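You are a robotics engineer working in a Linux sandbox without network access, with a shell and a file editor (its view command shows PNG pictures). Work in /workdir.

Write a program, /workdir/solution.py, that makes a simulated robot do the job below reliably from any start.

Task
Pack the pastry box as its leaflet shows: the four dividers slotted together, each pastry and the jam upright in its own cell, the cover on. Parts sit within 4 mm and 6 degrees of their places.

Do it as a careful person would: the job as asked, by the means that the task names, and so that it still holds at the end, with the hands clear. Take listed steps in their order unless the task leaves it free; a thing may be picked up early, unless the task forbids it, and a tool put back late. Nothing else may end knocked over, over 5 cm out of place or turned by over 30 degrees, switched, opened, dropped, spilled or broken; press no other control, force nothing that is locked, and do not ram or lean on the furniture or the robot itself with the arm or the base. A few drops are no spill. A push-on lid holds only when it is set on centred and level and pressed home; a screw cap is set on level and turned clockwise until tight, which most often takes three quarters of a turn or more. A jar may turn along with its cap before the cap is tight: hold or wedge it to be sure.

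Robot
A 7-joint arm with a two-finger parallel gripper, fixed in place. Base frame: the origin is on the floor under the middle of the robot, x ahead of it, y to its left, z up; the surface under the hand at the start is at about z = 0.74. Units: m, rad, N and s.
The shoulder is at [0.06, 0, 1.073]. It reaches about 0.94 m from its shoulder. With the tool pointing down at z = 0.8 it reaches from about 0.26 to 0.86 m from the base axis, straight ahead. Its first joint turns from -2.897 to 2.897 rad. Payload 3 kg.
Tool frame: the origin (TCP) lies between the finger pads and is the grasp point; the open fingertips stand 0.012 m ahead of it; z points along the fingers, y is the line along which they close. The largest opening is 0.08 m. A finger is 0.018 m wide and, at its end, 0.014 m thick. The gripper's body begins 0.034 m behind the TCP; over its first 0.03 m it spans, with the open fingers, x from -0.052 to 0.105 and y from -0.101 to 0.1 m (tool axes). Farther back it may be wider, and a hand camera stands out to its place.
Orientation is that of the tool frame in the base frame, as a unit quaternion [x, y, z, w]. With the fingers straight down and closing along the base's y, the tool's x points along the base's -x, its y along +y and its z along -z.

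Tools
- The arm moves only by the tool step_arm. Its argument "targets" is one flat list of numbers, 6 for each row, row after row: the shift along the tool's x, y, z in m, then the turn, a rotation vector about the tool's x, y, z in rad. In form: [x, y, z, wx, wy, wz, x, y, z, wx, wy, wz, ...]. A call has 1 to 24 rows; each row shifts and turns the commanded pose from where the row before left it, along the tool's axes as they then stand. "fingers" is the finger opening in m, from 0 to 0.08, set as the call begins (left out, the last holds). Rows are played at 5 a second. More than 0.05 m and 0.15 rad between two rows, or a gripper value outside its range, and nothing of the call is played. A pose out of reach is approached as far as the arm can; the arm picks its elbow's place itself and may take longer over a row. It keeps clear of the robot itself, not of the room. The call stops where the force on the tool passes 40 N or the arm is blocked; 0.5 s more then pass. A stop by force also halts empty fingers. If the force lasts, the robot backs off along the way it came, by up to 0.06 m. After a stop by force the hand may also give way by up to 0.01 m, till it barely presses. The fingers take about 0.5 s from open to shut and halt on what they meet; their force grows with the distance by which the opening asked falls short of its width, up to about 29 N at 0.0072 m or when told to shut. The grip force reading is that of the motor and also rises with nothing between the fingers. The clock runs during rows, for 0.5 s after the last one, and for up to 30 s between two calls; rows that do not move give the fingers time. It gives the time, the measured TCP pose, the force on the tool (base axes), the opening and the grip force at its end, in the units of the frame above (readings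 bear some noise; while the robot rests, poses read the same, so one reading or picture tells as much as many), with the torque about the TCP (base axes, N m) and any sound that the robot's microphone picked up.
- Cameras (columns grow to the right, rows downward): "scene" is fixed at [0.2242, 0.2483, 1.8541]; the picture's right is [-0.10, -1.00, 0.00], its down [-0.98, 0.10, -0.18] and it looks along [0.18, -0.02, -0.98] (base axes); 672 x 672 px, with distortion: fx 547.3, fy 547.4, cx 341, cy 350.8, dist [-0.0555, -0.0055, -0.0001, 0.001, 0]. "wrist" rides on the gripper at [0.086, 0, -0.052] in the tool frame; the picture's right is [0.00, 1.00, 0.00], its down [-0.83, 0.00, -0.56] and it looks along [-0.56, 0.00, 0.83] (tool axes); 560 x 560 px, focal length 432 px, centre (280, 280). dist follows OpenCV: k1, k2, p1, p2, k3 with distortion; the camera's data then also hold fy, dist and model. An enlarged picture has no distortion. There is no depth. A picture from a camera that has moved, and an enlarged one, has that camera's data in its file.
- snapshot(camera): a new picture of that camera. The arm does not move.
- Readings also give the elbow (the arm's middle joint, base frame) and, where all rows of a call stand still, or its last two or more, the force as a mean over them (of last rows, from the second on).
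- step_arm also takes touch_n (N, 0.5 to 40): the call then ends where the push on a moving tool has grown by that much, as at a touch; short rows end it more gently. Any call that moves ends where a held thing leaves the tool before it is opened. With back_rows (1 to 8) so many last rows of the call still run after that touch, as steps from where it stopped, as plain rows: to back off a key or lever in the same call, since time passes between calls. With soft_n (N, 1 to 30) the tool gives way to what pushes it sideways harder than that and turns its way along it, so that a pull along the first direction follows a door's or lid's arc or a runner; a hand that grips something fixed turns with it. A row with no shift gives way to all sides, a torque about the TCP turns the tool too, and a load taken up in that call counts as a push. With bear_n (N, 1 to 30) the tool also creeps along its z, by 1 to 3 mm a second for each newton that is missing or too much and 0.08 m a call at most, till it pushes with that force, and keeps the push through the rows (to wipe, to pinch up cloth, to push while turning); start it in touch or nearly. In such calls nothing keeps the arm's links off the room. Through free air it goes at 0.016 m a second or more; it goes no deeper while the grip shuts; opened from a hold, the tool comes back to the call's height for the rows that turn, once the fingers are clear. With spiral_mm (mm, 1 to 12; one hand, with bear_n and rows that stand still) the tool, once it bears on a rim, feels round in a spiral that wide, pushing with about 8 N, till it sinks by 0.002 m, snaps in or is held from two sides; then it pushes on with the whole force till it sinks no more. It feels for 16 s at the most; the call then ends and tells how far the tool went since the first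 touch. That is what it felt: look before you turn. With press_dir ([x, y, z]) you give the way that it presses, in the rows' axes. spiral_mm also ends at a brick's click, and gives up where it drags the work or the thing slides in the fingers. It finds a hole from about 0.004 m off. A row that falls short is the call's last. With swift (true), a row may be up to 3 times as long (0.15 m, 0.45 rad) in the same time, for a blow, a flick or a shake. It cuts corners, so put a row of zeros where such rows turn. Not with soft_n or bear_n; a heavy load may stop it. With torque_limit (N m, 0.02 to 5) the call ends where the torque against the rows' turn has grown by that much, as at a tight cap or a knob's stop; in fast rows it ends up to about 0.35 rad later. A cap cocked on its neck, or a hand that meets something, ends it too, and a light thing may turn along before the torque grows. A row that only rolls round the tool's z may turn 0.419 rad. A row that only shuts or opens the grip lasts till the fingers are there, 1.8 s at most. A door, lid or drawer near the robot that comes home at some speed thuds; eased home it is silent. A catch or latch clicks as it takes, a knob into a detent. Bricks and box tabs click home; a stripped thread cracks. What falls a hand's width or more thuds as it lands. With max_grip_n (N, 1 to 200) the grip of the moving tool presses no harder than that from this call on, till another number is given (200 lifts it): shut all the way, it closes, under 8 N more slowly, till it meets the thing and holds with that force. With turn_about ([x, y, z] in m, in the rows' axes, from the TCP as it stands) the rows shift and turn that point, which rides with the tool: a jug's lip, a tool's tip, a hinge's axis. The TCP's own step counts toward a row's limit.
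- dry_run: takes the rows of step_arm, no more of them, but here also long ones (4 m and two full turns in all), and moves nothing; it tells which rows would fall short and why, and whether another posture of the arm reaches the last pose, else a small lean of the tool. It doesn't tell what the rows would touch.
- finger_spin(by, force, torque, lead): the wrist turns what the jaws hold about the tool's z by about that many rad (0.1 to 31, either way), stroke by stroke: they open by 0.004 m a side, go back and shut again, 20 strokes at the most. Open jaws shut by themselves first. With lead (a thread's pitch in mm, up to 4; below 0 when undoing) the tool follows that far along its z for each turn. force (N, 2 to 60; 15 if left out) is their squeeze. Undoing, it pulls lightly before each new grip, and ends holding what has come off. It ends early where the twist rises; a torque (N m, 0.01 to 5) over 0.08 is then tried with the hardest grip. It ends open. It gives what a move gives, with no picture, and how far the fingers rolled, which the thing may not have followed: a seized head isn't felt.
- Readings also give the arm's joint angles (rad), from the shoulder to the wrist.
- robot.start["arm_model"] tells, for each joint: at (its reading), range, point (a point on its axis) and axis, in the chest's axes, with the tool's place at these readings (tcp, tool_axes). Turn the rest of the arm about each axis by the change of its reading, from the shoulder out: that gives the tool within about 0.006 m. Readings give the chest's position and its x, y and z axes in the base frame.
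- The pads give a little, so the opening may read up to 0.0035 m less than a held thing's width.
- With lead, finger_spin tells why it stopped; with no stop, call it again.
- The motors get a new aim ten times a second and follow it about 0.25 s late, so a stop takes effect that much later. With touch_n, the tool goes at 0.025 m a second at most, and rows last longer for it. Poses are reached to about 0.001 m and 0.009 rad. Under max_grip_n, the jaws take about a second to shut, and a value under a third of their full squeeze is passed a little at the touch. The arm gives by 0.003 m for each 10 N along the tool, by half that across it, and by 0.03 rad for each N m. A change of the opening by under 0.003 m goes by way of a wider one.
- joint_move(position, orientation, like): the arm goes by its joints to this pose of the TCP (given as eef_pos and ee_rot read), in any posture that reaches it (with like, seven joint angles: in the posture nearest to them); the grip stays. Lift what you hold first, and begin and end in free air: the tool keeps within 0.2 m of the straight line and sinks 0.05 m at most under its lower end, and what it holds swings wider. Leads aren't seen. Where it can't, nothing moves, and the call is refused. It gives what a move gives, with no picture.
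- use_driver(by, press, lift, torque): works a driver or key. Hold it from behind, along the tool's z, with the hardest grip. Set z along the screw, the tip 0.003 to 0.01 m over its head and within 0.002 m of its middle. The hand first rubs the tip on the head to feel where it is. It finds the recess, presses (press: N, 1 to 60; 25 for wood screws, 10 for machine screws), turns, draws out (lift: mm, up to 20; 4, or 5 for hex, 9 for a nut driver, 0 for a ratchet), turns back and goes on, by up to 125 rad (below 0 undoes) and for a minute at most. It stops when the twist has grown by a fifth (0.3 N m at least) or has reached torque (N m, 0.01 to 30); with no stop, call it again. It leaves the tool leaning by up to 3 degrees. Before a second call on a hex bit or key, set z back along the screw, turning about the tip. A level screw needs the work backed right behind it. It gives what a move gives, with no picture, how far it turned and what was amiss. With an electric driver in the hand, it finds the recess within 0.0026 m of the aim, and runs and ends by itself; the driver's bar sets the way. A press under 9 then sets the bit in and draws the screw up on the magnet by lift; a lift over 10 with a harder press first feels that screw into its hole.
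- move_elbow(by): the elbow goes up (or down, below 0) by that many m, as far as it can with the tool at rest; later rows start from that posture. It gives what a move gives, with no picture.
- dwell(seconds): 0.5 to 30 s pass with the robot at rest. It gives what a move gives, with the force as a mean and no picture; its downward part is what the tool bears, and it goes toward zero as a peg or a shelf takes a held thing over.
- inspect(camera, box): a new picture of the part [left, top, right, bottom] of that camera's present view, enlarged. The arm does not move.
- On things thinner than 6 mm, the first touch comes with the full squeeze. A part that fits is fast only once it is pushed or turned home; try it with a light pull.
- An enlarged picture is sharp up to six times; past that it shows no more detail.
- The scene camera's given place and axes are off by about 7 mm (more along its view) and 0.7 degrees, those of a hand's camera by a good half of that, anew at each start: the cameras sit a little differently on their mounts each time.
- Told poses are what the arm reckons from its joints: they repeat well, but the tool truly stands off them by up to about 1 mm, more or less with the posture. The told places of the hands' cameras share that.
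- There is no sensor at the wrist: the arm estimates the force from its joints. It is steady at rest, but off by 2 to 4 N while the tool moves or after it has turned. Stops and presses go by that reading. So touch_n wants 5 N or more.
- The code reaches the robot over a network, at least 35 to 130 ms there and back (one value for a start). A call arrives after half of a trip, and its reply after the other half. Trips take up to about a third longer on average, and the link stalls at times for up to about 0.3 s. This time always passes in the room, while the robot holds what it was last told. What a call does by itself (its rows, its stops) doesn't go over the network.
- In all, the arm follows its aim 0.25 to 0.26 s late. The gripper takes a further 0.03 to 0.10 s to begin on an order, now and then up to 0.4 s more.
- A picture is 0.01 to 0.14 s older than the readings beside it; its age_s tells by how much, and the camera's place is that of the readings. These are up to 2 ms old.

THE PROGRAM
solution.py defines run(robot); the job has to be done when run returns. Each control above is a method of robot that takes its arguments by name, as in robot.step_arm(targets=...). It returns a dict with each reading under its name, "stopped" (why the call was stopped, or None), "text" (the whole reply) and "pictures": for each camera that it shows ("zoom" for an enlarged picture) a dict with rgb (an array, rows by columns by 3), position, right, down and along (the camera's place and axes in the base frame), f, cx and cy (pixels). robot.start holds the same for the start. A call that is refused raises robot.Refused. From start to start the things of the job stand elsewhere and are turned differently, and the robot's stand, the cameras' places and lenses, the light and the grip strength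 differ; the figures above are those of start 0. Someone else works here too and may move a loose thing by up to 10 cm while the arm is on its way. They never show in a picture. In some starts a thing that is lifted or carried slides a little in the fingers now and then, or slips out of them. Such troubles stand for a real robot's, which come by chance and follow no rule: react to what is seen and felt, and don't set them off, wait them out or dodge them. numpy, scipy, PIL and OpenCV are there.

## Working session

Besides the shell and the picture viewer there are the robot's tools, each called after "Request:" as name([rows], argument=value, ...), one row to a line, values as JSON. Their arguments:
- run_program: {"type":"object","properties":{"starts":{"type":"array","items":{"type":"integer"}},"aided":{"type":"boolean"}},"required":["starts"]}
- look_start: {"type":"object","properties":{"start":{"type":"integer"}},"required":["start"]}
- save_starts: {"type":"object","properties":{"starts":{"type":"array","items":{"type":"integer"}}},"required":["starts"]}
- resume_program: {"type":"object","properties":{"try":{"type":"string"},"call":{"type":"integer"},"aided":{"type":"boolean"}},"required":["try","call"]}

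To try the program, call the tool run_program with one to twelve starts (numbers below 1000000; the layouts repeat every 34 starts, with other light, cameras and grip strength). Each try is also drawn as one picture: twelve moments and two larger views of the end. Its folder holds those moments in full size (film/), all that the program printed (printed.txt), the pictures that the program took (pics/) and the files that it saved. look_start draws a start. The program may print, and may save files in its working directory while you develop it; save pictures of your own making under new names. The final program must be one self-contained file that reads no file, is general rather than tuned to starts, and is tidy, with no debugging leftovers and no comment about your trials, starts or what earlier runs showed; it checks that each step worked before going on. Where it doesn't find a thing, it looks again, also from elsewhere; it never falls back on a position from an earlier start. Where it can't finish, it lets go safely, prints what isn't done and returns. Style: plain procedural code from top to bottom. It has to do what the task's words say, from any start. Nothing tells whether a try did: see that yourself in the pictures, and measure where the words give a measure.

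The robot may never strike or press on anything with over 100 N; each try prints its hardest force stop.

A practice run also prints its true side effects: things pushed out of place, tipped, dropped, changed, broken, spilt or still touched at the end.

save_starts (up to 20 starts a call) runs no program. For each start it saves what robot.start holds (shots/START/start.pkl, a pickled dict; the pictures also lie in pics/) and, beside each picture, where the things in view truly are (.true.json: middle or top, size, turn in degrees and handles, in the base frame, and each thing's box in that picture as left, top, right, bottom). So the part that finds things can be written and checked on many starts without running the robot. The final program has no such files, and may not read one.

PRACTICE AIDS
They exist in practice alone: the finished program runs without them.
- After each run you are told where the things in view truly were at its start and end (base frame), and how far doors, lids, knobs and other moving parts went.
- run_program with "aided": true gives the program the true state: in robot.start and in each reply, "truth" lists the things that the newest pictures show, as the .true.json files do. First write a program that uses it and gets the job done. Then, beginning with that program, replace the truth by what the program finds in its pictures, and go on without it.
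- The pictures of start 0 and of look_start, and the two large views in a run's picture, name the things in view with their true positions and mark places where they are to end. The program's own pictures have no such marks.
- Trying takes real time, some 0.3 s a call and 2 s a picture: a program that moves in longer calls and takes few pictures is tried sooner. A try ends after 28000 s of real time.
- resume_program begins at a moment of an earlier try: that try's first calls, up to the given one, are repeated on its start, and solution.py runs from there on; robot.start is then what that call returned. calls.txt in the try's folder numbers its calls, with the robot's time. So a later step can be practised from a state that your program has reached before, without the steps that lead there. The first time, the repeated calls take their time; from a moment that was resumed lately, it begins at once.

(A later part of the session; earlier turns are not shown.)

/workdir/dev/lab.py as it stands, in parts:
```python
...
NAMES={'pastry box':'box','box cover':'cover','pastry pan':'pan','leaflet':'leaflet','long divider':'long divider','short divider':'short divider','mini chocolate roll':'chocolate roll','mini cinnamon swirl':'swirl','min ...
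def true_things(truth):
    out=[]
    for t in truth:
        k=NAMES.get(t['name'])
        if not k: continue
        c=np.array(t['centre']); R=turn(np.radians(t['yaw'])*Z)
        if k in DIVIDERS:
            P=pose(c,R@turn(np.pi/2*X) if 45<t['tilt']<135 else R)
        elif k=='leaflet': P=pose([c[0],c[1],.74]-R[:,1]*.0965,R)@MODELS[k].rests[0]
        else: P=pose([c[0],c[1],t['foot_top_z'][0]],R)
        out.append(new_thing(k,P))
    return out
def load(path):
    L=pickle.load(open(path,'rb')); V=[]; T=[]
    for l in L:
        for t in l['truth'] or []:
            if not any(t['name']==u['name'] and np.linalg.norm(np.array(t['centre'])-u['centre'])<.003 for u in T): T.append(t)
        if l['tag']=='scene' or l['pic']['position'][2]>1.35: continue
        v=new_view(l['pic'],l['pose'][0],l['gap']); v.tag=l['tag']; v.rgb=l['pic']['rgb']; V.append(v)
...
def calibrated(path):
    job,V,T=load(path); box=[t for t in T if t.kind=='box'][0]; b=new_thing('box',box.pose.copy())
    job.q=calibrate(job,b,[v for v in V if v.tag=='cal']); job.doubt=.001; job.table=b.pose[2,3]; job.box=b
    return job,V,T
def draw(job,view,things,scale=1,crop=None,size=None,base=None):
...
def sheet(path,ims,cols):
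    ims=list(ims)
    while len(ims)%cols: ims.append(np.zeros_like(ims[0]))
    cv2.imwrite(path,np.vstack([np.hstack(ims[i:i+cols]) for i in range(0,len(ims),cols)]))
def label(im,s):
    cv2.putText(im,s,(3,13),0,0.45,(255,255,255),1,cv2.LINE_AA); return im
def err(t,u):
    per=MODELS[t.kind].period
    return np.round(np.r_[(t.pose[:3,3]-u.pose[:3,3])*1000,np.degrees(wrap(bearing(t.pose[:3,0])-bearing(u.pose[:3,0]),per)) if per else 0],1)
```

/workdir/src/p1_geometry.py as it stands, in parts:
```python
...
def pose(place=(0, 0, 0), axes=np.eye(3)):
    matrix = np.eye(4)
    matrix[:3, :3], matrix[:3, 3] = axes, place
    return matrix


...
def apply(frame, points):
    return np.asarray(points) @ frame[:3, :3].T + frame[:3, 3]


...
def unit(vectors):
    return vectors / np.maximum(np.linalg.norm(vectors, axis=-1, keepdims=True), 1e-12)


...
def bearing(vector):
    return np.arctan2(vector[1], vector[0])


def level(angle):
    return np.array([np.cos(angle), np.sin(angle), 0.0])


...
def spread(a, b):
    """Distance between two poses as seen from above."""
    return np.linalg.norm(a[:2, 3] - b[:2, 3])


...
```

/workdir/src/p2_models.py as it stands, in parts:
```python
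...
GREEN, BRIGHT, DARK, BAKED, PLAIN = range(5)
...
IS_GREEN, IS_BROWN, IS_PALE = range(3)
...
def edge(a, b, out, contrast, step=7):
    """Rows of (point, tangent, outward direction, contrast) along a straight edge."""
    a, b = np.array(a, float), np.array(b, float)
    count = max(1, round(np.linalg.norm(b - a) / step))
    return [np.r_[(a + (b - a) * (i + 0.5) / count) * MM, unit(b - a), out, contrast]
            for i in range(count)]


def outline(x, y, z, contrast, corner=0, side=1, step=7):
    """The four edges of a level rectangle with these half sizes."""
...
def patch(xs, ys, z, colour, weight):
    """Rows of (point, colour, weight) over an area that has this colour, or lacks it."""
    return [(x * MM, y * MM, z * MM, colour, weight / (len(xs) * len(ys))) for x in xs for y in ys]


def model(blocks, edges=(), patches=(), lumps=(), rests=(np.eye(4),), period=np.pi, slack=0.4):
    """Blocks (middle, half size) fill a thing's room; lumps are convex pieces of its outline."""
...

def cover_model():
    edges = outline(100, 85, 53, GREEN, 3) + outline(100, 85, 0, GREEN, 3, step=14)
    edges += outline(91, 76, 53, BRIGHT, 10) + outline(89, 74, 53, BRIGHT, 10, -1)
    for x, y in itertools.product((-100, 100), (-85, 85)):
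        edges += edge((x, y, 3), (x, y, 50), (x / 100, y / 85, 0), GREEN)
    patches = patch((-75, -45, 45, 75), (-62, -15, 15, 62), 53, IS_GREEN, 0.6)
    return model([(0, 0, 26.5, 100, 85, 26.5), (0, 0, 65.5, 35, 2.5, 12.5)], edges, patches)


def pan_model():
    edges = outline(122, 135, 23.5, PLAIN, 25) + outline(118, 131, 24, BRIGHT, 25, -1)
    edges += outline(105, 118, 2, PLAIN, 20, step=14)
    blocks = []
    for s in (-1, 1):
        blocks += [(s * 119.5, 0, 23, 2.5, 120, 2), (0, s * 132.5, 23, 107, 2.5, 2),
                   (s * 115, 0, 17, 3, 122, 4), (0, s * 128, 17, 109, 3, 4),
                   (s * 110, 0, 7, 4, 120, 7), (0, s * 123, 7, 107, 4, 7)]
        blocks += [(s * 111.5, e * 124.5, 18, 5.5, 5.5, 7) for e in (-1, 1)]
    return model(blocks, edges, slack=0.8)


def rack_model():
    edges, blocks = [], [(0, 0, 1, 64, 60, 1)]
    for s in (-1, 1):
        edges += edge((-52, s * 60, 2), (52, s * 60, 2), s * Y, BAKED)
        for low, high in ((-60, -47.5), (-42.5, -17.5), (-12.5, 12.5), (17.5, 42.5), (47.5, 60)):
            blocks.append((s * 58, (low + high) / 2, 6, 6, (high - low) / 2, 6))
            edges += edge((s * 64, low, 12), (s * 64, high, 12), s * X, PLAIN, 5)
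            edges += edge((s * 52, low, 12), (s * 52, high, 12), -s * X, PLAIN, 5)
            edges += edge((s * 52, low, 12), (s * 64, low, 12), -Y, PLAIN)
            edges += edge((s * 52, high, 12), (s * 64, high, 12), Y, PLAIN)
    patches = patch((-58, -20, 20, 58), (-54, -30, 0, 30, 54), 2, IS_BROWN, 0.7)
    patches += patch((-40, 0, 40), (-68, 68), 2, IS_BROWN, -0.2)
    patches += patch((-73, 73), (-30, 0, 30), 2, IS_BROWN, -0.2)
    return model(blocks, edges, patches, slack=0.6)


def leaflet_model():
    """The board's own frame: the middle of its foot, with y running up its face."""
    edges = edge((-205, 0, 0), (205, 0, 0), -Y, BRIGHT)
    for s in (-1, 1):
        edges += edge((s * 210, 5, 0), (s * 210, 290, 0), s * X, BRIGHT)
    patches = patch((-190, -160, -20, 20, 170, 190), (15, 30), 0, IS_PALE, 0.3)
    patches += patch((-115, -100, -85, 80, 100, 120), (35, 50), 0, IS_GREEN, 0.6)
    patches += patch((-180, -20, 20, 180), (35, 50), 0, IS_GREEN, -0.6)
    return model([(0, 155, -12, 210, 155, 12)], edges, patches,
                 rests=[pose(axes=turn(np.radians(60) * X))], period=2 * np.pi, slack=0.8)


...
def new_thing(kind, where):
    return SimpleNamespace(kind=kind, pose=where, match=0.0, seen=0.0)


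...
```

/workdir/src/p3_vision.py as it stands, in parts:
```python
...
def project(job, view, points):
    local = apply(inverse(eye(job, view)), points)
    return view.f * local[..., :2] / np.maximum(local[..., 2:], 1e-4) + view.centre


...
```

View /workdir/view/a.png

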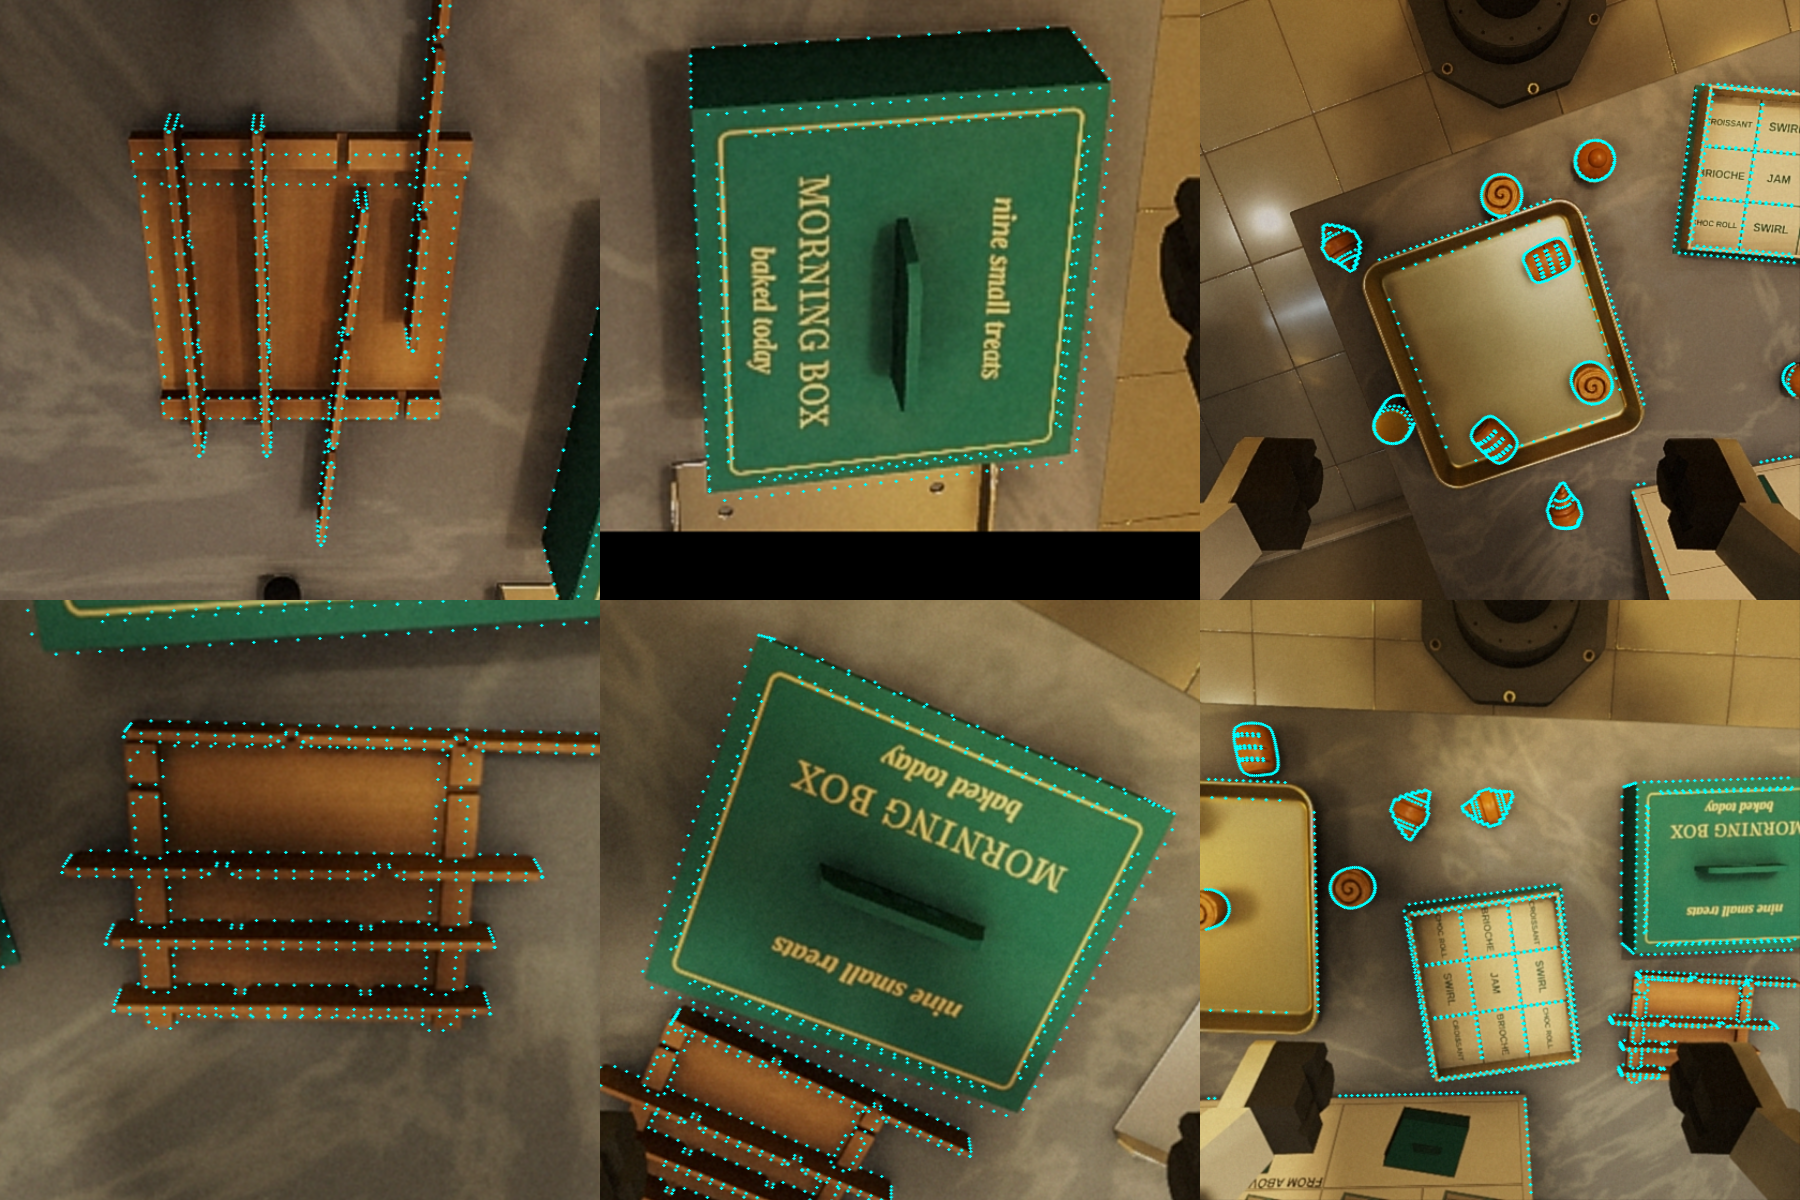

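```bash
cd /workdir; cat dev/explib.py dev/e6.py; python -c "
import pickle
L=pickle.load(open('runs/009_start23/log.pkl','rb'))
for l in L: print(l['tag'], l['pic']['f'], l['pic']['position'])
import json
print(json.dumps(L[0]['truth'][:3]))
"
```

```text
import numpy as np, pickle, time
from scipy.spatial.transform import Rotation as Rot
np.set_printoptions(precision=4,suppress=True,linewidth=200)
def down(yaw):
    c,s=np.cos(yaw),np.sin(yaw)
    return np.array([[-c,-s,0],[-s,c,0],[0,0,-1.]])
def ry(a): return Rot.from_rotvec([0,a,0]).as_matrix()
def rx(a): return Rot.from_rotvec([a,0,0]).as_matrix()
class X:
    def __init__(s,robot):
        s.robot=robot; s.r=robot.start; s.log=[]; s.sync(); s.truth=robot.start.get('truth')
    def sync(s):
        s.p=np.array(s.r['eef_pos']); s.R=Rot.from_quat(s.r['ee_rot']).as_matrix()
    def meas(s):
        return np.array(s.r['eef_pos']), Rot.from_quat(s.r['ee_rot']).as_matrix()
    def go(s,p,R=None,step=0.045,settle=1,say=None,sync=False,**k):
        if sync: s.sync()
        p=np.array(p,float); R=s.R if R is None else R
        p0,R0=s.p,s.R
        rv=Rot.from_matrix(R0.T@R).as_rotvec()
        n=int(max(np.linalg.norm(p-p0)/step,np.linalg.norm(rv)/0.14,0)+1)
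        rows=[]
        for i in range(n):
            Ri=R0@Rot.from_rotvec(rv*i/n).as_matrix()
            rows.append(list(Ri.T@(p-p0)/n)+list(rv/n))
        rows+=[[0]*6]*settle
        for a in range(0,len(rows),24):
            s.r=s.robot.step_arm(targets=[float(x) for row in rows[a:a+24] for x in row],**k)
            if s.r['stopped']: break
        s.p,s.R=p,R
        mp,mR=s.meas()
        if s.r['stopped']:
            if 'measured one' in s.r['stopped']: s.sync()
            else:
                d=(p-p0)/np.linalg.norm(p-p0); s.p=p0+d*((mp-p0)@d)
        extra=[l for l in s.r['text'].split('\n') if l.split(':')[0] not in ('t','eef_pos','ee_rot','wrist_force','moment','finger_gap','finger_force','joint angles','elbow','chest position','chest axes',"joints allow a turn about the tool's z of")]
        print(say or 'go','t',s.r['t'],'at',mp,'err mm',np.round((mp-p)*1000,1),'mrad',np.round(Rot.from_matrix(mR@R.T).as_rotvec()*1000),'F',s.r['wrist_force'],'gap',s.r['finger_gap'],s.r['finger_force'],(s.r['stopped'] or '')[:60],*[e[:70] for e in extra if not e.startswith(('stop','mean'))])
        return s.r
    def grip(s,w,n=3,**k):
        s.r=s.robot.step_arm(targets=[0.]*6*n,fingers=w,**k)
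        print('grip',w,'t',s.r['t'],s.r['eef_pos'],'F',s.r['wrist_force'],'gap',s.r['finger_gap'],s.r['finger_force'],s.r['stopped'] or '')
    def snap(s,tag,cam='wrist',box=None):
        r=s.robot.snapshot(camera=cam) if box is None else s.robot.inspect(camera=cam,box=[int(b) for b in box])
        pic=list(r['pictures'].values())[0]
        s.truth=r.get('truth')
        s.log.append(dict(tag=tag,pic=pic,pose=s.meas(),truth=s.truth,gap=s.r['finger_gap'],joints=s.r['joint angles']))
        return pic
    def look(s,target,yaw,dist,pitch=0.0,tag='',roll=0):
        R=down(yaw)@rx(roll)@ry(pitch)
        cam=np.array(target)-R@np.array([-0.5616,0,0.8274])*dist
        s.go(cam-R@np.array([0.086,0,-0.052]),R,settle=3)
        return s.snap(tag)
    def scene_zoom(s,tag,p,half=56):
        c=s.robot.start['pictures']['scene']; d=np.array(p)-c['position']
        u=c['cx']+c['f']*(d@c['right'])/(d@c['along']); v=c['cy']+c['f']*(d@c['down'])/(d@c['along'])
        return s.snap(tag,'scene',[u-half,v-half,u+half,v+half])
    def save(s): pickle.dump(s.log,open('log.pkl','wb'))
def wrap(a,per=2*np.pi): return (a+per/2)%per-per/2
def run(robot):
    import io,contextlib
    x=X(robot)
    with contextlib.redirect_stdout(io.StringIO()):
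        T=robot.start['truth']
        get=lambda n:[t for t in T if n in t['name']]
        c=np.array(get('pastry box')[0]['centre']); S=np.array([.06,0,0])
        az=np.arctan2(c[1],c[0]-.06)
        x.go([x.p[0],x.p[1],1.12])
        def survey(a,r,tag):
            R=down(a)@ry(0.45); cam=S+[r*np.cos(a),r*np.sin(a),1.24]
            x.go(cam-R@np.array([0.086,0,-0.052]),R,settle=3); pic=x.snap(tag)
            return pic
        def zoom(pic,t,tag):
            d=np.array(t['centre'])-pic['position']; z=d@pic['along']
            u=280+432*(d@pic['right'])/z; v=280+432*(d@pic['down'])/z
            if 50<u<510 and 50<v<510 and not (v>400 and abs(u-280)>130):
                x.snap(tag,box=[u-47,v-47,u+47,v+47]); return True
        todo=get('mini')
        for da in (0.6,0,-0.6):
            pic=survey(az+da,0.5,'survey')
            if da<=0: todo=[t for t in todo if not zoom(pic,t,'zoom '+t['name'])]
        x.snap('scene','scene')
        for yaw,pitch,d in ((-1.2,0,.3),(0,.5,.26),(0,-.1,.3),(1.5,.3,.32),(3,.45,.26),(3,0,.3)):
            x.look(c,az+yaw,d,pitch,'cal')
        D=get('divider'); m=np.mean([t['centre'] for t in D],0); a=np.radians(get('short')[0]['yaw'])+np.pi/2
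        for yaw,pitch,d in ((np.pi/2,0,.33),(0,.2,.36),(-np.pi/2,0,.33)):
            x.look(m,a+yaw,d,pitch,'rack')
        m=np.array(get('cover')[0]['centre']); a=np.arctan2(m[1],m[0]-.06)
        x.look(m,a,.34,.3,'cover')
    x.save()
    print('done',len(x.log),len(todo))
survey 432.0 [0.1356 0.4943 1.2394]
survey 432.0 [0.4018 0.3651 1.2392]
zoom mini cinnamon swirl 2573.8 [0.4018 0.3651 1.2392]
zoom mini croissant 2573.8 [0.4018 0.3651 1.2392]
zoom mini croissant 2573.8 [0.4018 0.3651 1.2392]
zoom mini cinnamon swirl 2573.8 [0.4018 0.3651 1.2392]
survey 432.0 [0.5486 0.1091 1.2392]
zoom mini chocolate roll 2573.8 [0.5486 0.1091 1.2392]
zoom mini jam pot 2573.8 [0.5486 0.1091 1.2392]
zoom mini brioche 2573.8 [0.5485 0.1091 1.2393]
zoom mini chocolate roll 2573.8 [0.5485 0.1091 1.2393]
scene 623.0 [0.3816 0.0121 1.817 ]
cal 432.0 [0.2395 0.4221 0.9995]
cal 432.0 [0.3795 0.3414 1.0103]
cal 432.0 [0.2654 0.2188 0.9819]
cal 432.0 [0.4611 0.2913 1.0578]
cal 432.0 [0.4265 0.3839 1.0086]
cal 432.0 [0.5287 0.4654 0.9995]
rack 432.0 [0.469  0.5242 1.0211]
rack 432.0 [0.2397 0.5572 1.0797]
rack 432.0 [0.2057 0.7873 1.0203]
cover 432.0 [0.1497 0.406  1.1029]
[{"name": "pastry box", "centre": [0.396, 0.359, 0.752], "size": [0.204, 0.174, 0.025], "yaw": -146.0, "tilt": 0, "foot_top_z": [0.74, 0.765]}, {"name": "long divider", "centre": [0.271, 0.623, 0.742], "size": [0.184, 0.003, 0.02], "yaw": -40.0, "tilt": 93, "foot_top_z": [0.74, 0.745]}, {"name": "short divider", "centre": [0.371, 0.654, 0.752], "size": [0.154, 0.003, 0.02], "yaw": -45.0, "tilt": 180, "foot_top_z": [0.742, 0.762]}]
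```

```bash
cd /workdir; cat > dev/tomo.py <<'E'
exec(open('dev/lab.py').read())
D=[calibrated(p) for p in sorted(glob.glob('runs/009_start*/log.pkl'))]
def tomo(kind,axis,us,zs,span,sym=True,maxd=0.7):
    acc=np.zeros((len(zs),len(us))); n=np.zeros_like(acc)
    for job,V,T in D:
        for t in T:
            if t.kind!=kind: continue
            P=t.pose.copy()
            if kind!='leaflet': P[2,3]+=job.table-.74
            for v in V:
                cam=eye(job,v)[:3,3]
                if np.linalg.norm(cam-P[:3,3])>maxd: continue
                g=np.sqrt(sum(cv2.Sobel(v.maps[...,c].copy(),cv2.CV_32F,*d,ksize=3)**2 for c in (0,1) for d in ((1,0),(0,1))))/8
                g=g/(g+0.08)
                for s in ((-1,1) if sym else (1,)):
                    for w in span:
                        U,Zz=np.meshgrid(us*s,zs)
                        pts=np.stack([U,U*0+w,Zz] if axis==0 else [U*0+w,U,Zz],-1)*MM
                        px=project(job,v,apply(P,pts)).astype(np.float32)
                        ok=((px>3)&(px<556)).all(-1)&~((px[...,1]>390)&(np.abs(px[...,0]-280)>130)&(v.f<500))
                        if not ok.all(): continue
                        acc+=cv2.remap(g,px[...,0],px[...,1],cv2.INTER_LINEAR); n+=1
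    a=acc/np.maximum(n,1)
    im=cv2.applyColorMap(np.uint8(255*(a-a.min())/(a.max()-a.min()+1e-9)),cv2.COLORMAP_INFERNO)[::-1].copy()
    k=560/max(im.shape[:2]); im=cv2.resize(im,None,fx=k,fy=k,interpolation=cv2.INTER_CUBIC); st=us[1]-us[0]
    out=np.zeros((600,600,3),np.uint8); out[20:20+im.shape[0],40:40+im.shape[1]]=im
    for u in np.arange(np.ceil(us[0]/5)*5,us[-1],5):
        x=int(40+((u-us[0])/st+.5)*k); cv2.line(out,(x,20),(x,26),(255,255,255)); 
        if u%10==0: cv2.putText(out,'%d'%u,(x-10,595),0,.4,(255,255,255))
    for z in np.arange(np.ceil(zs[0]/5)*5,zs[-1],5):
        y=int(20+((zs[-1]-z)/st+.5)*k); cv2.line(out,(34,y),(40,y),(255,255,255)); cv2.putText(out,'%d'%z,(5,y+4),0,.4,(255,255,255))
    mx=(ndimage.maximum_filter(a,9)==a)&(a>a.min()+.45*(a.max()-a.min()))
    print(kind,axis,int(n.max()),[(round(us[j],1),round(zs[i],1),round(a[i,j],2)) for i,j in zip(*np.nonzero(mx))][:14])
    return label(out,'%s axis %d'%(kind,axis))
if __name__=='__main__':
    R=lambda a,b:np.arange(a,b,.25)
    np.set_printoptions(legacy='1.25')
    sheet('view/a.png',[tomo('cover',0,R(70,125),R(-8,62),range(-50,51,20)),tomo('cover',1,R(55,110),R(-8,62),range(-60,61,20)),
      tomo('cover',1,R(-20,20),R(42,85),range(-24,25,8)),
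      tomo('rack',0,R(42,80),R(-8,25),(-54,-32,-28,-3,3,28,32,54)),tomo('rack',1,R(40,75),R(-8,25),range(-40,41,16)),tomo('pan',0,R(95,135),R(-8,32),range(-80,81,32))],3)
E
time python dev/tomo.py
```

```text
cover 0 235 [(95.2, -6.8, 0.49), (98.5, -1.5, 0.54), (99.5, 0.5, 0.54), (101.2, 4.2, 0.5), (102.2, 7.0, 0.51), (96.2, 11.0, 0.46), (95.5, 14.2, 0.46), (105.0, 16.2, 0.54), (105.5, 21.5, 0.54), (93.8, 33.8, 0.6), (91.5, 41.2, 0.59), (88.0, 46.5, 0.73), (99.8, 48.5, 0.72), (87.5, 49.5, 0.75)]
cover 1 300 [(77.5, -8.0, 0.43), (58.0, -7.5, 0.43), (82.0, -4.8, 0.49), (55.0, 1.8, 0.45), (87.2, 8.8, 0.52), (76.0, 13.5, 0.45), (87.2, 17.0, 0.51), (77.8, 18.2, 0.45), (87.0, 23.0, 0.53), (86.8, 25.8, 0.54), (86.5, 27.2, 0.54), (77.8, 35.8, 0.57), (76.5, 37.8, 0.57), (73.0, 46.2, 0.72)]
cover 1 214 [(0.0, 42.5, 0.61), (-5.0, 44.8, 0.52), (5.0, 44.8, 0.52), (-3.5, 52.2, 0.58), (3.5, 52.2, 0.58), (-8.0, 55.0, 0.41), (8.0, 55.0, 0.41), (-1.5, 60.2, 0.55), (1.5, 60.2, 0.55), (0.0, 65.0, 0.56), (-9.0, 72.5, 0.39), (9.0, 72.5, 0.39), (-8.2, 75.5, 0.39), (8.2, 75.5, 0.39)]
rack 0 0 []
rack 1 0 []
pan 0 170 [(108.5, -6.0, 0.61), (115.5, -0.2, 0.5), (107.0, 0.2, 0.58), (122.0, 5.2, 0.58), (115.0, 6.2, 0.51), (107.0, 10.5, 0.52), (120.5, 10.5, 0.62), (123.8, 13.2, 0.59), (112.2, 15.8, 0.46), (119.0, 18.8, 0.71), (121.5, 22.8, 0.71), (117.5, 24.2, 0.63)]
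real	0m14.193s
user	0m15.788s
sys	0m0.522s
```

View /workdir/view/a.png

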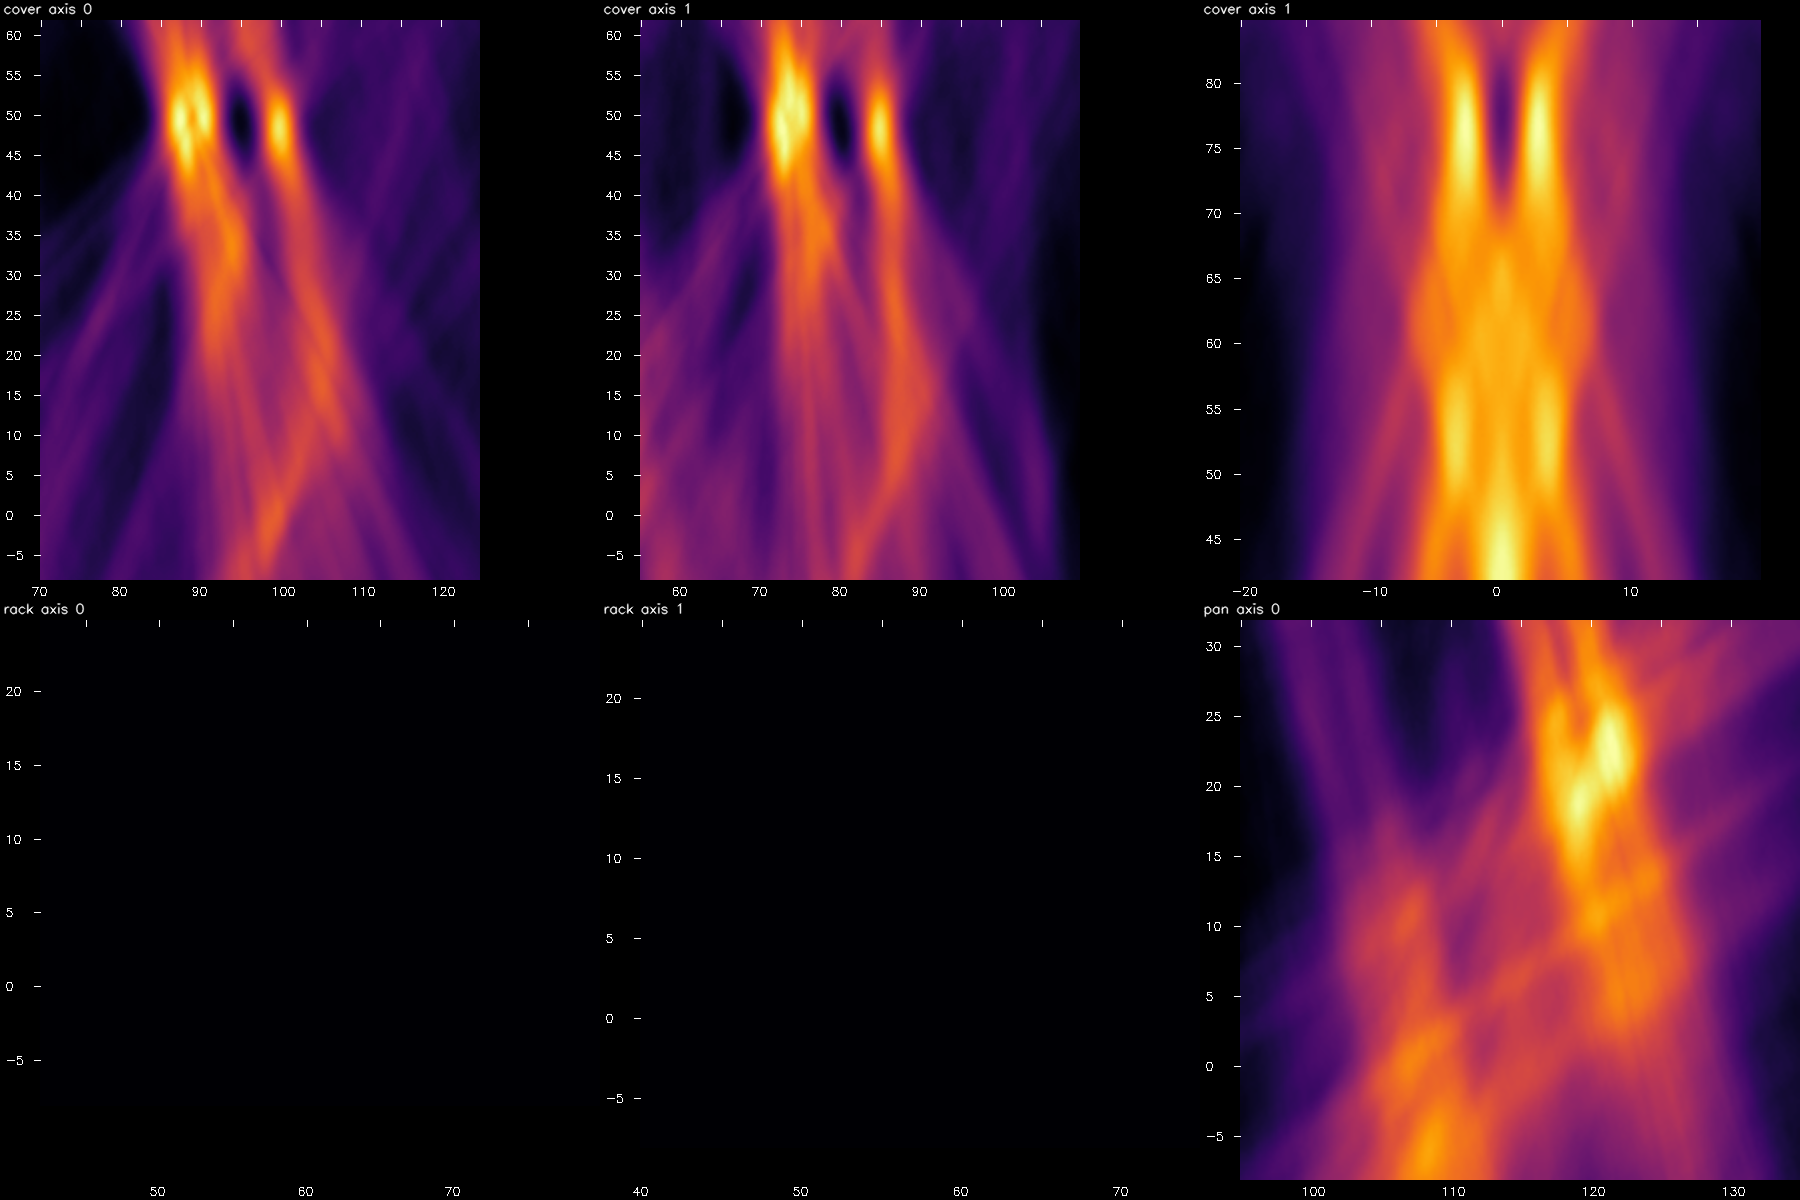

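```bash
cd /workdir; python - <<'E'
import re
s=open('dev/lab.py').read()
s=s.replace("""        out.append(new_thing(k,P))
    return out""","""        out.append(new_thing(k,P))
    S=sorted([t for t in out if t.kind=='short divider'],key=lambda t:np.hypot(t.pose[0,3]-.06,t.pose[1,3]))
    if len(S)==2 and abs(spread(S[0].pose,S[1].pose)-.03)<.003 and S[0].pose[2,3]<.7525:
        y=unit(S[1].pose[:3,3]-S[0].pose[:3,3]); a=bearing(S[0].pose[:3,0]); y2=level(a+np.pi/2)
        if y2@y<0: y2=-y2
        c=(S[0].pose[:3,3]+S[1].pose[:3,3])/2-.03*y2; c[2]=.74
        out.append(new_thing('rack',pose(c,np.c_[np.cross(y2,Z),y2,Z])))
    return out""")
open('dev/lab.py','w').write(s)
E
cat dev/truth.py; cat > dev/t1.py <<'E'
exec(open('dev/tomo.py').read().split("if __name__")[0])
np.set_printoptions(legacy='1.25')
R=lambda a,b:np.arange(a,b,.25)
print([[t.kind for t in T].count('rack') for _,_,T in D])
sheet('view/a.png',[tomo('rack',0,R(42,80),R(-8,25),(-54,-32,-28,-3,3,28,32,54)),tomo('rack',1,R(40,75),R(-8,25),range(-40,41,16)),tomo('rack',1,R(35,75),R(-8,25),(-63,-60,60,63)),
 tomo('cover',0,R(15,50),R(42,85),(-1,1)),tomo('long divider',0,R(70,105),R(-16,16),(0,)),tomo('short divider',0,R(10,45),R(-16,16),(0,))],3)
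E
python dev/t1.py; python - <<'E'
import json,glob
for i in range(34):
    T=json.load(open(glob.glob('/workdir/shots/%d/pics/*scene.true.json'%i)[0]))
    T=T if isinstance(T,list) else T.get('things',T)
    print(i,[(t['name'][0],t['tilt'],t['foot_top_z'][0]) for t in T if 'divider' in t['name']], len([t for t in T if 'mini' in t['name']]), [t['tilt'] for t in T if 'mini' in t['name'] and t['tilt']>3])
E
```

```text
import json, pickle, numpy as np
def things(i):
    out=[]
    for cam in ('scene','wrist'):
        for th in json.load(open(f'/workdir/shots/{i}/pics/000_{cam}.true.json'))['things']:
            if not any(o['name']==th['name'] and o['centre']==th['centre'] for o in out): out.append(th)
    return out
[1, 1, 1, 1, 1, 1]
rack 0 494 [(70.0, -8.0, 0.49), (62.5, -6.5, 0.58), (64.0, -3.2, 0.56), (70.2, -2.2, 0.44), (57.0, 0.8, 0.5), (54.5, 4.5, 0.53), (56.0, 7.5, 0.59), (68.2, 7.8, 0.65), (53.5, 23.8, 0.46)]
rack 1 346 [(59.0, -8.0, 0.43), (45.2, -0.2, 0.43), (62.2, 0.8, 0.56), (43.5, 3.5, 0.42), (45.2, 9.0, 0.39), (48.2, 12.5, 0.39), (41.8, 13.0, 0.39), (43.0, 21.8, 0.48), (40.0, 24.8, 0.44)]
rack 1 237 [(52.2, -8.0, 0.56), (58.5, -5.2, 0.64), (39.2, -4.5, 0.59), (40.0, -2.5, 0.6), (48.0, -1.2, 0.57), (45.2, 4.8, 0.68), (62.2, 7.0, 0.61), (43.2, 7.5, 0.7), (48.0, 13.2, 0.6)]
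cover 0 64 [(16.2, 42.2, 0.59), (22.5, 42.2, 0.57), (33.0, 43.2, 0.57), (19.8, 44.5, 0.58), (17.5, 44.8, 0.58), (24.2, 44.8, 0.58), (22.2, 45.0, 0.57), (25.8, 45.5, 0.58), (16.2, 48.2, 0.58), (41.8, 50.0, 0.68), (29.2, 51.2, 0.53), (18.8, 55.0, 0.56), (20.2, 56.8, 0.56), (24.5, 57.0, 0.53)]
long divider 0 143 [(85.0, -13.8, 0.63), (82.5, -13.5, 0.63), (70.2, -13.2, 0.62), (73.5, -13.0, 0.62), (88.0, -12.8, 0.63), (89.5, -12.2, 0.63), (92.2, -6.2, 0.63), (92.2, -2.5, 0.62), (92.5, -0.2, 0.62), (70.8, 4.2, 0.6), (73.2, 4.2, 0.6), (76.0, 4.5, 0.6), (88.5, 4.5, 0.61), (91.2, 4.5, 0.61)]
short divider 0 104 [(13.2, -13.0, 0.69), (42.0, -12.8, 0.68), (44.8, -12.8, 0.68), (35.0, -12.5, 0.7), (20.5, -12.2, 0.7), (24.8, -5.0, 0.65), (25.2, -3.0, 0.65), (23.2, 4.5, 0.62), (12.0, 4.8, 0.62), (16.8, 4.8, 0.62), (25.5, 4.8, 0.63), (28.5, 4.8, 0.62), (42.8, 4.8, 0.63), (14.0, 5.0, 0.62)]
0 [('l', 0, 0.742), ('s', 180, 0.742), ('l', 0, 0.742), ('s', 180, 0.742)] 9 []
1 [('l', 0, 0.742), ('s', 180, 0.742), ('l', 0, 0.742), ('s', 180, 0.742)] 9 []
2 [('l', 0, 0.742), ('s', 180, 0.742), ('l', 0, 0.74), ('s', 180, 0.742)] 9 []
3 [('l', 0, 0.74), ('s', 180, 0.742), ('l', 0, 0.742), ('s', 180, 0.742)] 9 []
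4 [('l', 0, 0.74), ('s', 180, 0.742), ('l', 0, 0.742), ('s', 180, 0.742)] 9 []
5 [('l', 0, 0.742), ('s', 180, 0.742), ('l', 0, 0.742), ('s', 180, 0.742)] 8 []
6 [('l', 0, 0.742), ('s', 180, 0.742), ('l', 0, 0.742), ('s', 180, 0.742)] 9 []
7 [('l', 0, 0.742), ('s', 180, 0.742), ('l', 0, 0.742), ('s', 180, 0.742)] 9 []
8 [('l', 0, 0.74), ('s', 180, 0.742), ('l', 0, 0.742), ('s', 180, 0.742)] 9 []
9 [('l', 0, 0.742), ('s', 180, 0.742), ('l', 0, 0.742), ('s', 180, 0.742)] 9 []
10 [('l', 0, 0.742), ('s', 180, 0.742), ('l', 0, 0.74), ('s', 180, 0.742)] 9 []
11 [('l', 0, 0.742), ('s', 180, 0.742), ('l', 0, 0.742), ('s', 180, 0.742)] 9 []
12 [('l', 0, 0.74), ('s', 180, 0.742), ('l', 0, 0.742), ('s', 180, 0.742)] 9 []
13 [('l', 0, 0.74), ('s', 180, 0.742), ('l', 0, 0.742), ('s', 180, 0.742)] 9 []
14 [('l', 0, 0.74), ('s', 180, 0.742), ('l', 0, 0.741), ('s', 180, 0.742)] 9 []
15 [('l', 0, 0.742), ('s', 180, 0.742), ('l', 0, 0.742), ('s', 180, 0.742)] 9 []
16 [('l', 0, 0.742), ('s', 180, 0.742), ('l', 0, 0.742), ('s', 180, 0.742)] 9 []
17 [('l', 0, 0.742), ('s', 180, 0.742), ('l', 0, 0.742), ('s', 180, 0.742)] 9 []
18 [('l', 0, 0.742), ('s', 180, 0.742), ('l', 0, 0.742), ('s', 180, 0.742)] 9 []
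19 [('l', 0, 0.74), ('s', 180, 0.742), ('l', 0, 0.742), ('s', 180, 0.742)] 9 []
20 [('l', 0, 0.742), ('s', 180, 0.742), ('l', 0, 0.742), ('s', 180, 0.742)] 9 []
21 [('l', 0, 0.741), ('s', 180, 0.742), ('l', 0, 0.742), ('s', 180, 0.742)] 9 []
22 [('l', 0, 0.74), ('s', 180, 0.742), ('l', 0, 0.742), ('s', 180, 0.742)] 9 []
23 [('l', 93, 0.74), ('s', 180, 0.742), ('l', 0, 0.741), ('s', 180, 0.742)] 9 []
24 [('l', 0, 0.742), ('s', 180, 0.742), ('l', 0, 0.742), ('s', 180, 0.742)] 9 []
25 [('l', 0, 0.74), ('s', 180, 0.742), ('l', 0, 0.742), ('s', 180, 0.742)] 9 []
26 [('l', 1, 0.74), ('s', 180, 0.742), ('l', 0, 0.741), ('s', 180, 0.742)] 9 []
27 [('l', 0, 0.742), ('s', 180, 0.742), ('l', 0, 0.742), ('s', 180, 0.742)] 9 []
28 [('l', 0, 0.74), ('s', 180, 0.742), ('l', 0, 0.742), ('s', 180, 0.742)] 9 []
29 [('l', 0, 0.74), ('s', 180, 0.742), ('l', 0, 0.742), ('s', 180, 0.742)] 9 []
30 [('l', 0, 0.74), ('s', 180, 0.742), ('l', 0, 0.742), ('s', 180, 0.742)] 9 []
31 [('l', 0, 0.742), ('s', 180, 0.742), ('l', 0, 0.742), ('s', 180, 0.742)] 9 []
32 [('l', 0, 0.742), ('s', 180, 0.742), ('l', 0, 0.742), ('s', 180, 0.742)] 9 []
33 [('l', 0, 0.742), ('s', 180, 0.742), ('l', 0, 0.74), ('s', 180, 0.742)] 9 []
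```

View /workdir/view/a.png

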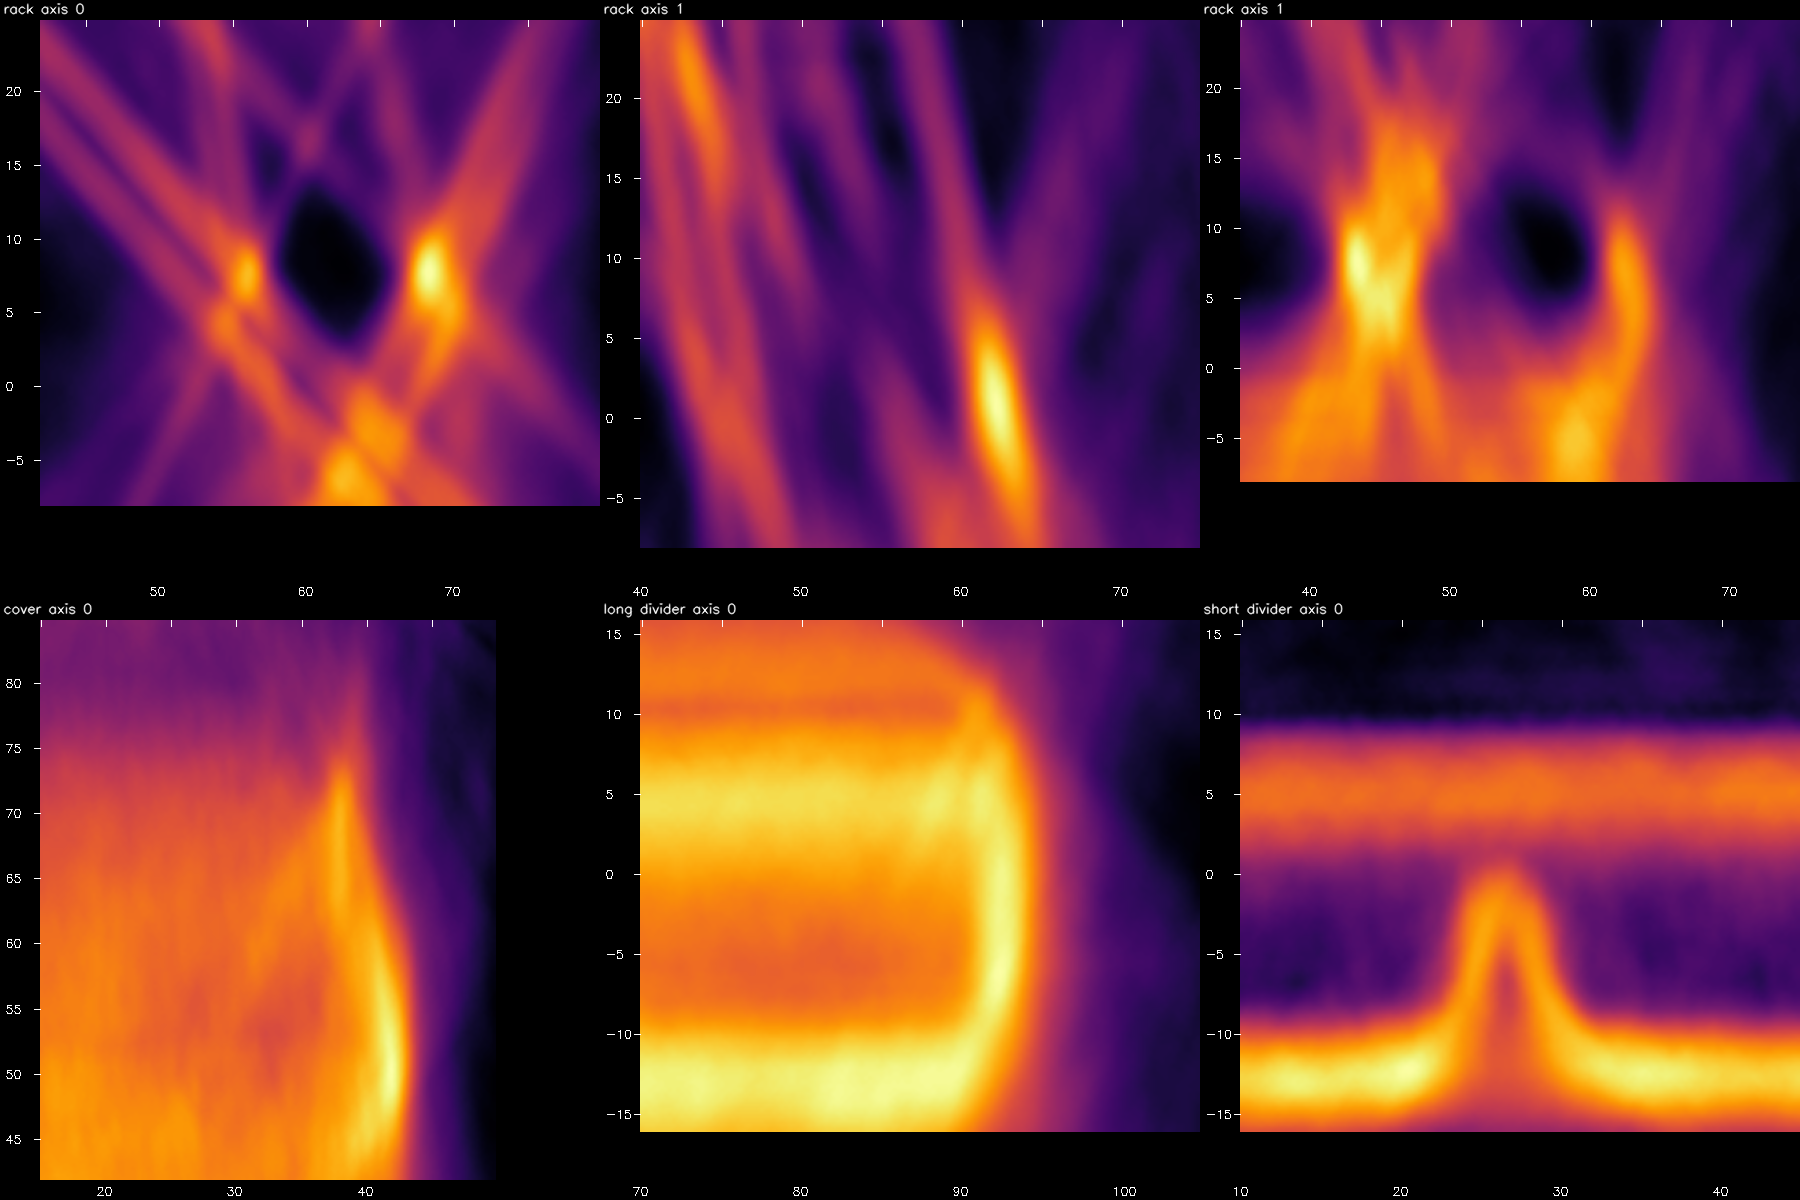

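```bash
cd /workdir; python - <<'E'
s=open('src/p2_models.py').read()
a=s.index('def cover_model'); b=s.index('def leaflet_model')
s=s[:a]+'''def cover_model():
    edges = outline(100, 85, 49.3, GREEN, 3) + outline(100, 85, 0, GREEN, 3, step=14)
    edges += outline(90, 75, 49.3, BRIGHT, 10) + outline(88, 73, 49.3, BRIGHT, 10, -1)
    for x, y in itertools.product((-100, 100), (-85, 85)):
        edges += edge((x, y, 3), (x, y, 46), (x / 100, y / 85, 0), GREEN)
    patches = patch((-75, -50, 50, 75), (-62, -15, 15, 62), 49.3, IS_GREEN, 0.6)
    return model([(0, 0, 24.6, 100, 85, 24.6), (0, 0, 63.6, 40, 2.5, 14.4)], edges, patches)


def pan_model():
    edges = outline(121.7, 134.7, 23.3, PLAIN, 25) + outline(117.5, 130.5, 24, BRIGHT, 25, -1)
    edges += outline(107.5, 120.5, 1.5, PLAIN, 20, step=14)
    blocks = []
    for s in (-1, 1):
        for x, z, wide, high in ((119.7, 22, 2.2, 1.5), (116.2, 16, 2.2, 5), (111.8, 6.5, 2.5, 5)):
            blocks += [(s * x, 0, z, wide, x + 1, high), (0, s * (x + 13), z, x - 12, wide, high)]
        blocks += [(s * 111.5, e * 124.5, 17, 5.5, 5.5, 7) for e in (-1, 1)]
    return model(blocks, edges, slack=0.8)


def rack_model():
    edges, blocks = [], [(0, 0, 1, 68, 62, 1)]
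    for s in (-1, 1):
        edges += edge((-55, s * 62, 1.5), (55, s * 62, 1.5), s * Y, BAKED)
        for low, high in ((-62, -47), (-43, -17), (-13, 13), (17, 43), (47, 62)):
            blocks.append((s * 62, (low + high) / 2, 4, 6, (high - low) / 2, 4))
            edges += edge((s * 68, low, 8), (s * 68, high, 8), s * X, PLAIN, 5)
            edges += edge((s * 56, low, 8), (s * 56, high, 8), -s * X, PLAIN, 5)
            edges += edge((s * 56, low, 8), (s * 68, low, 8), -Y, PLAIN)
            edges += edge((s * 56, high, 8), (s * 68, high, 8), Y, PLAIN)
    patches = patch((-62, -20, 20, 62), (-56, -30, 0, 30, 56), 4, IS_BROWN, 0.7)
    patches += patch((-40, 0, 40), (-70, 70), 4, IS_BROWN, -0.2)
    patches += patch((-77, 77), (-30, 0, 30), 4, IS_BROWN, -0.2)
    return model(blocks, edges, patches, slack=0.6)


'''+s[b:]
open('src/p2_models.py','w').write(s)
E
cat > dev/t2.py <<'E'
exec(open('dev/lab.py').read())
ims=[]
for p in ('runs/009_start23','runs/009_start12'):
    job,V,T=calibrated(p+'/log.pkl')
    for t in T: t.pose[2,3]+=job.table-.74
    job.things=T
    for v in V:
        if v.tag.startswith('zoom'):
            k=NAMES[v.tag[5:]]; c=min([t for t in T if t.kind==k],key=lambda t:np.linalg.norm(project(job,v,t.pose[None,:3,3])-280))
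            t=new_thing(k,c.pose.copy()); job.things=[u for u in T if u is not c]
            fit(job,t,[v],4*MM)
            ims.append(label(draw(job,v,[t],crop=(t.pose[:3,3]+.015*Z,.036),size=400),'%s %.2f %s'%(k,t.match,err(t,c))))
sheet('view/a.png',ims[:15],5)
E
python dev/t2.py
```

```text
(no output)
```

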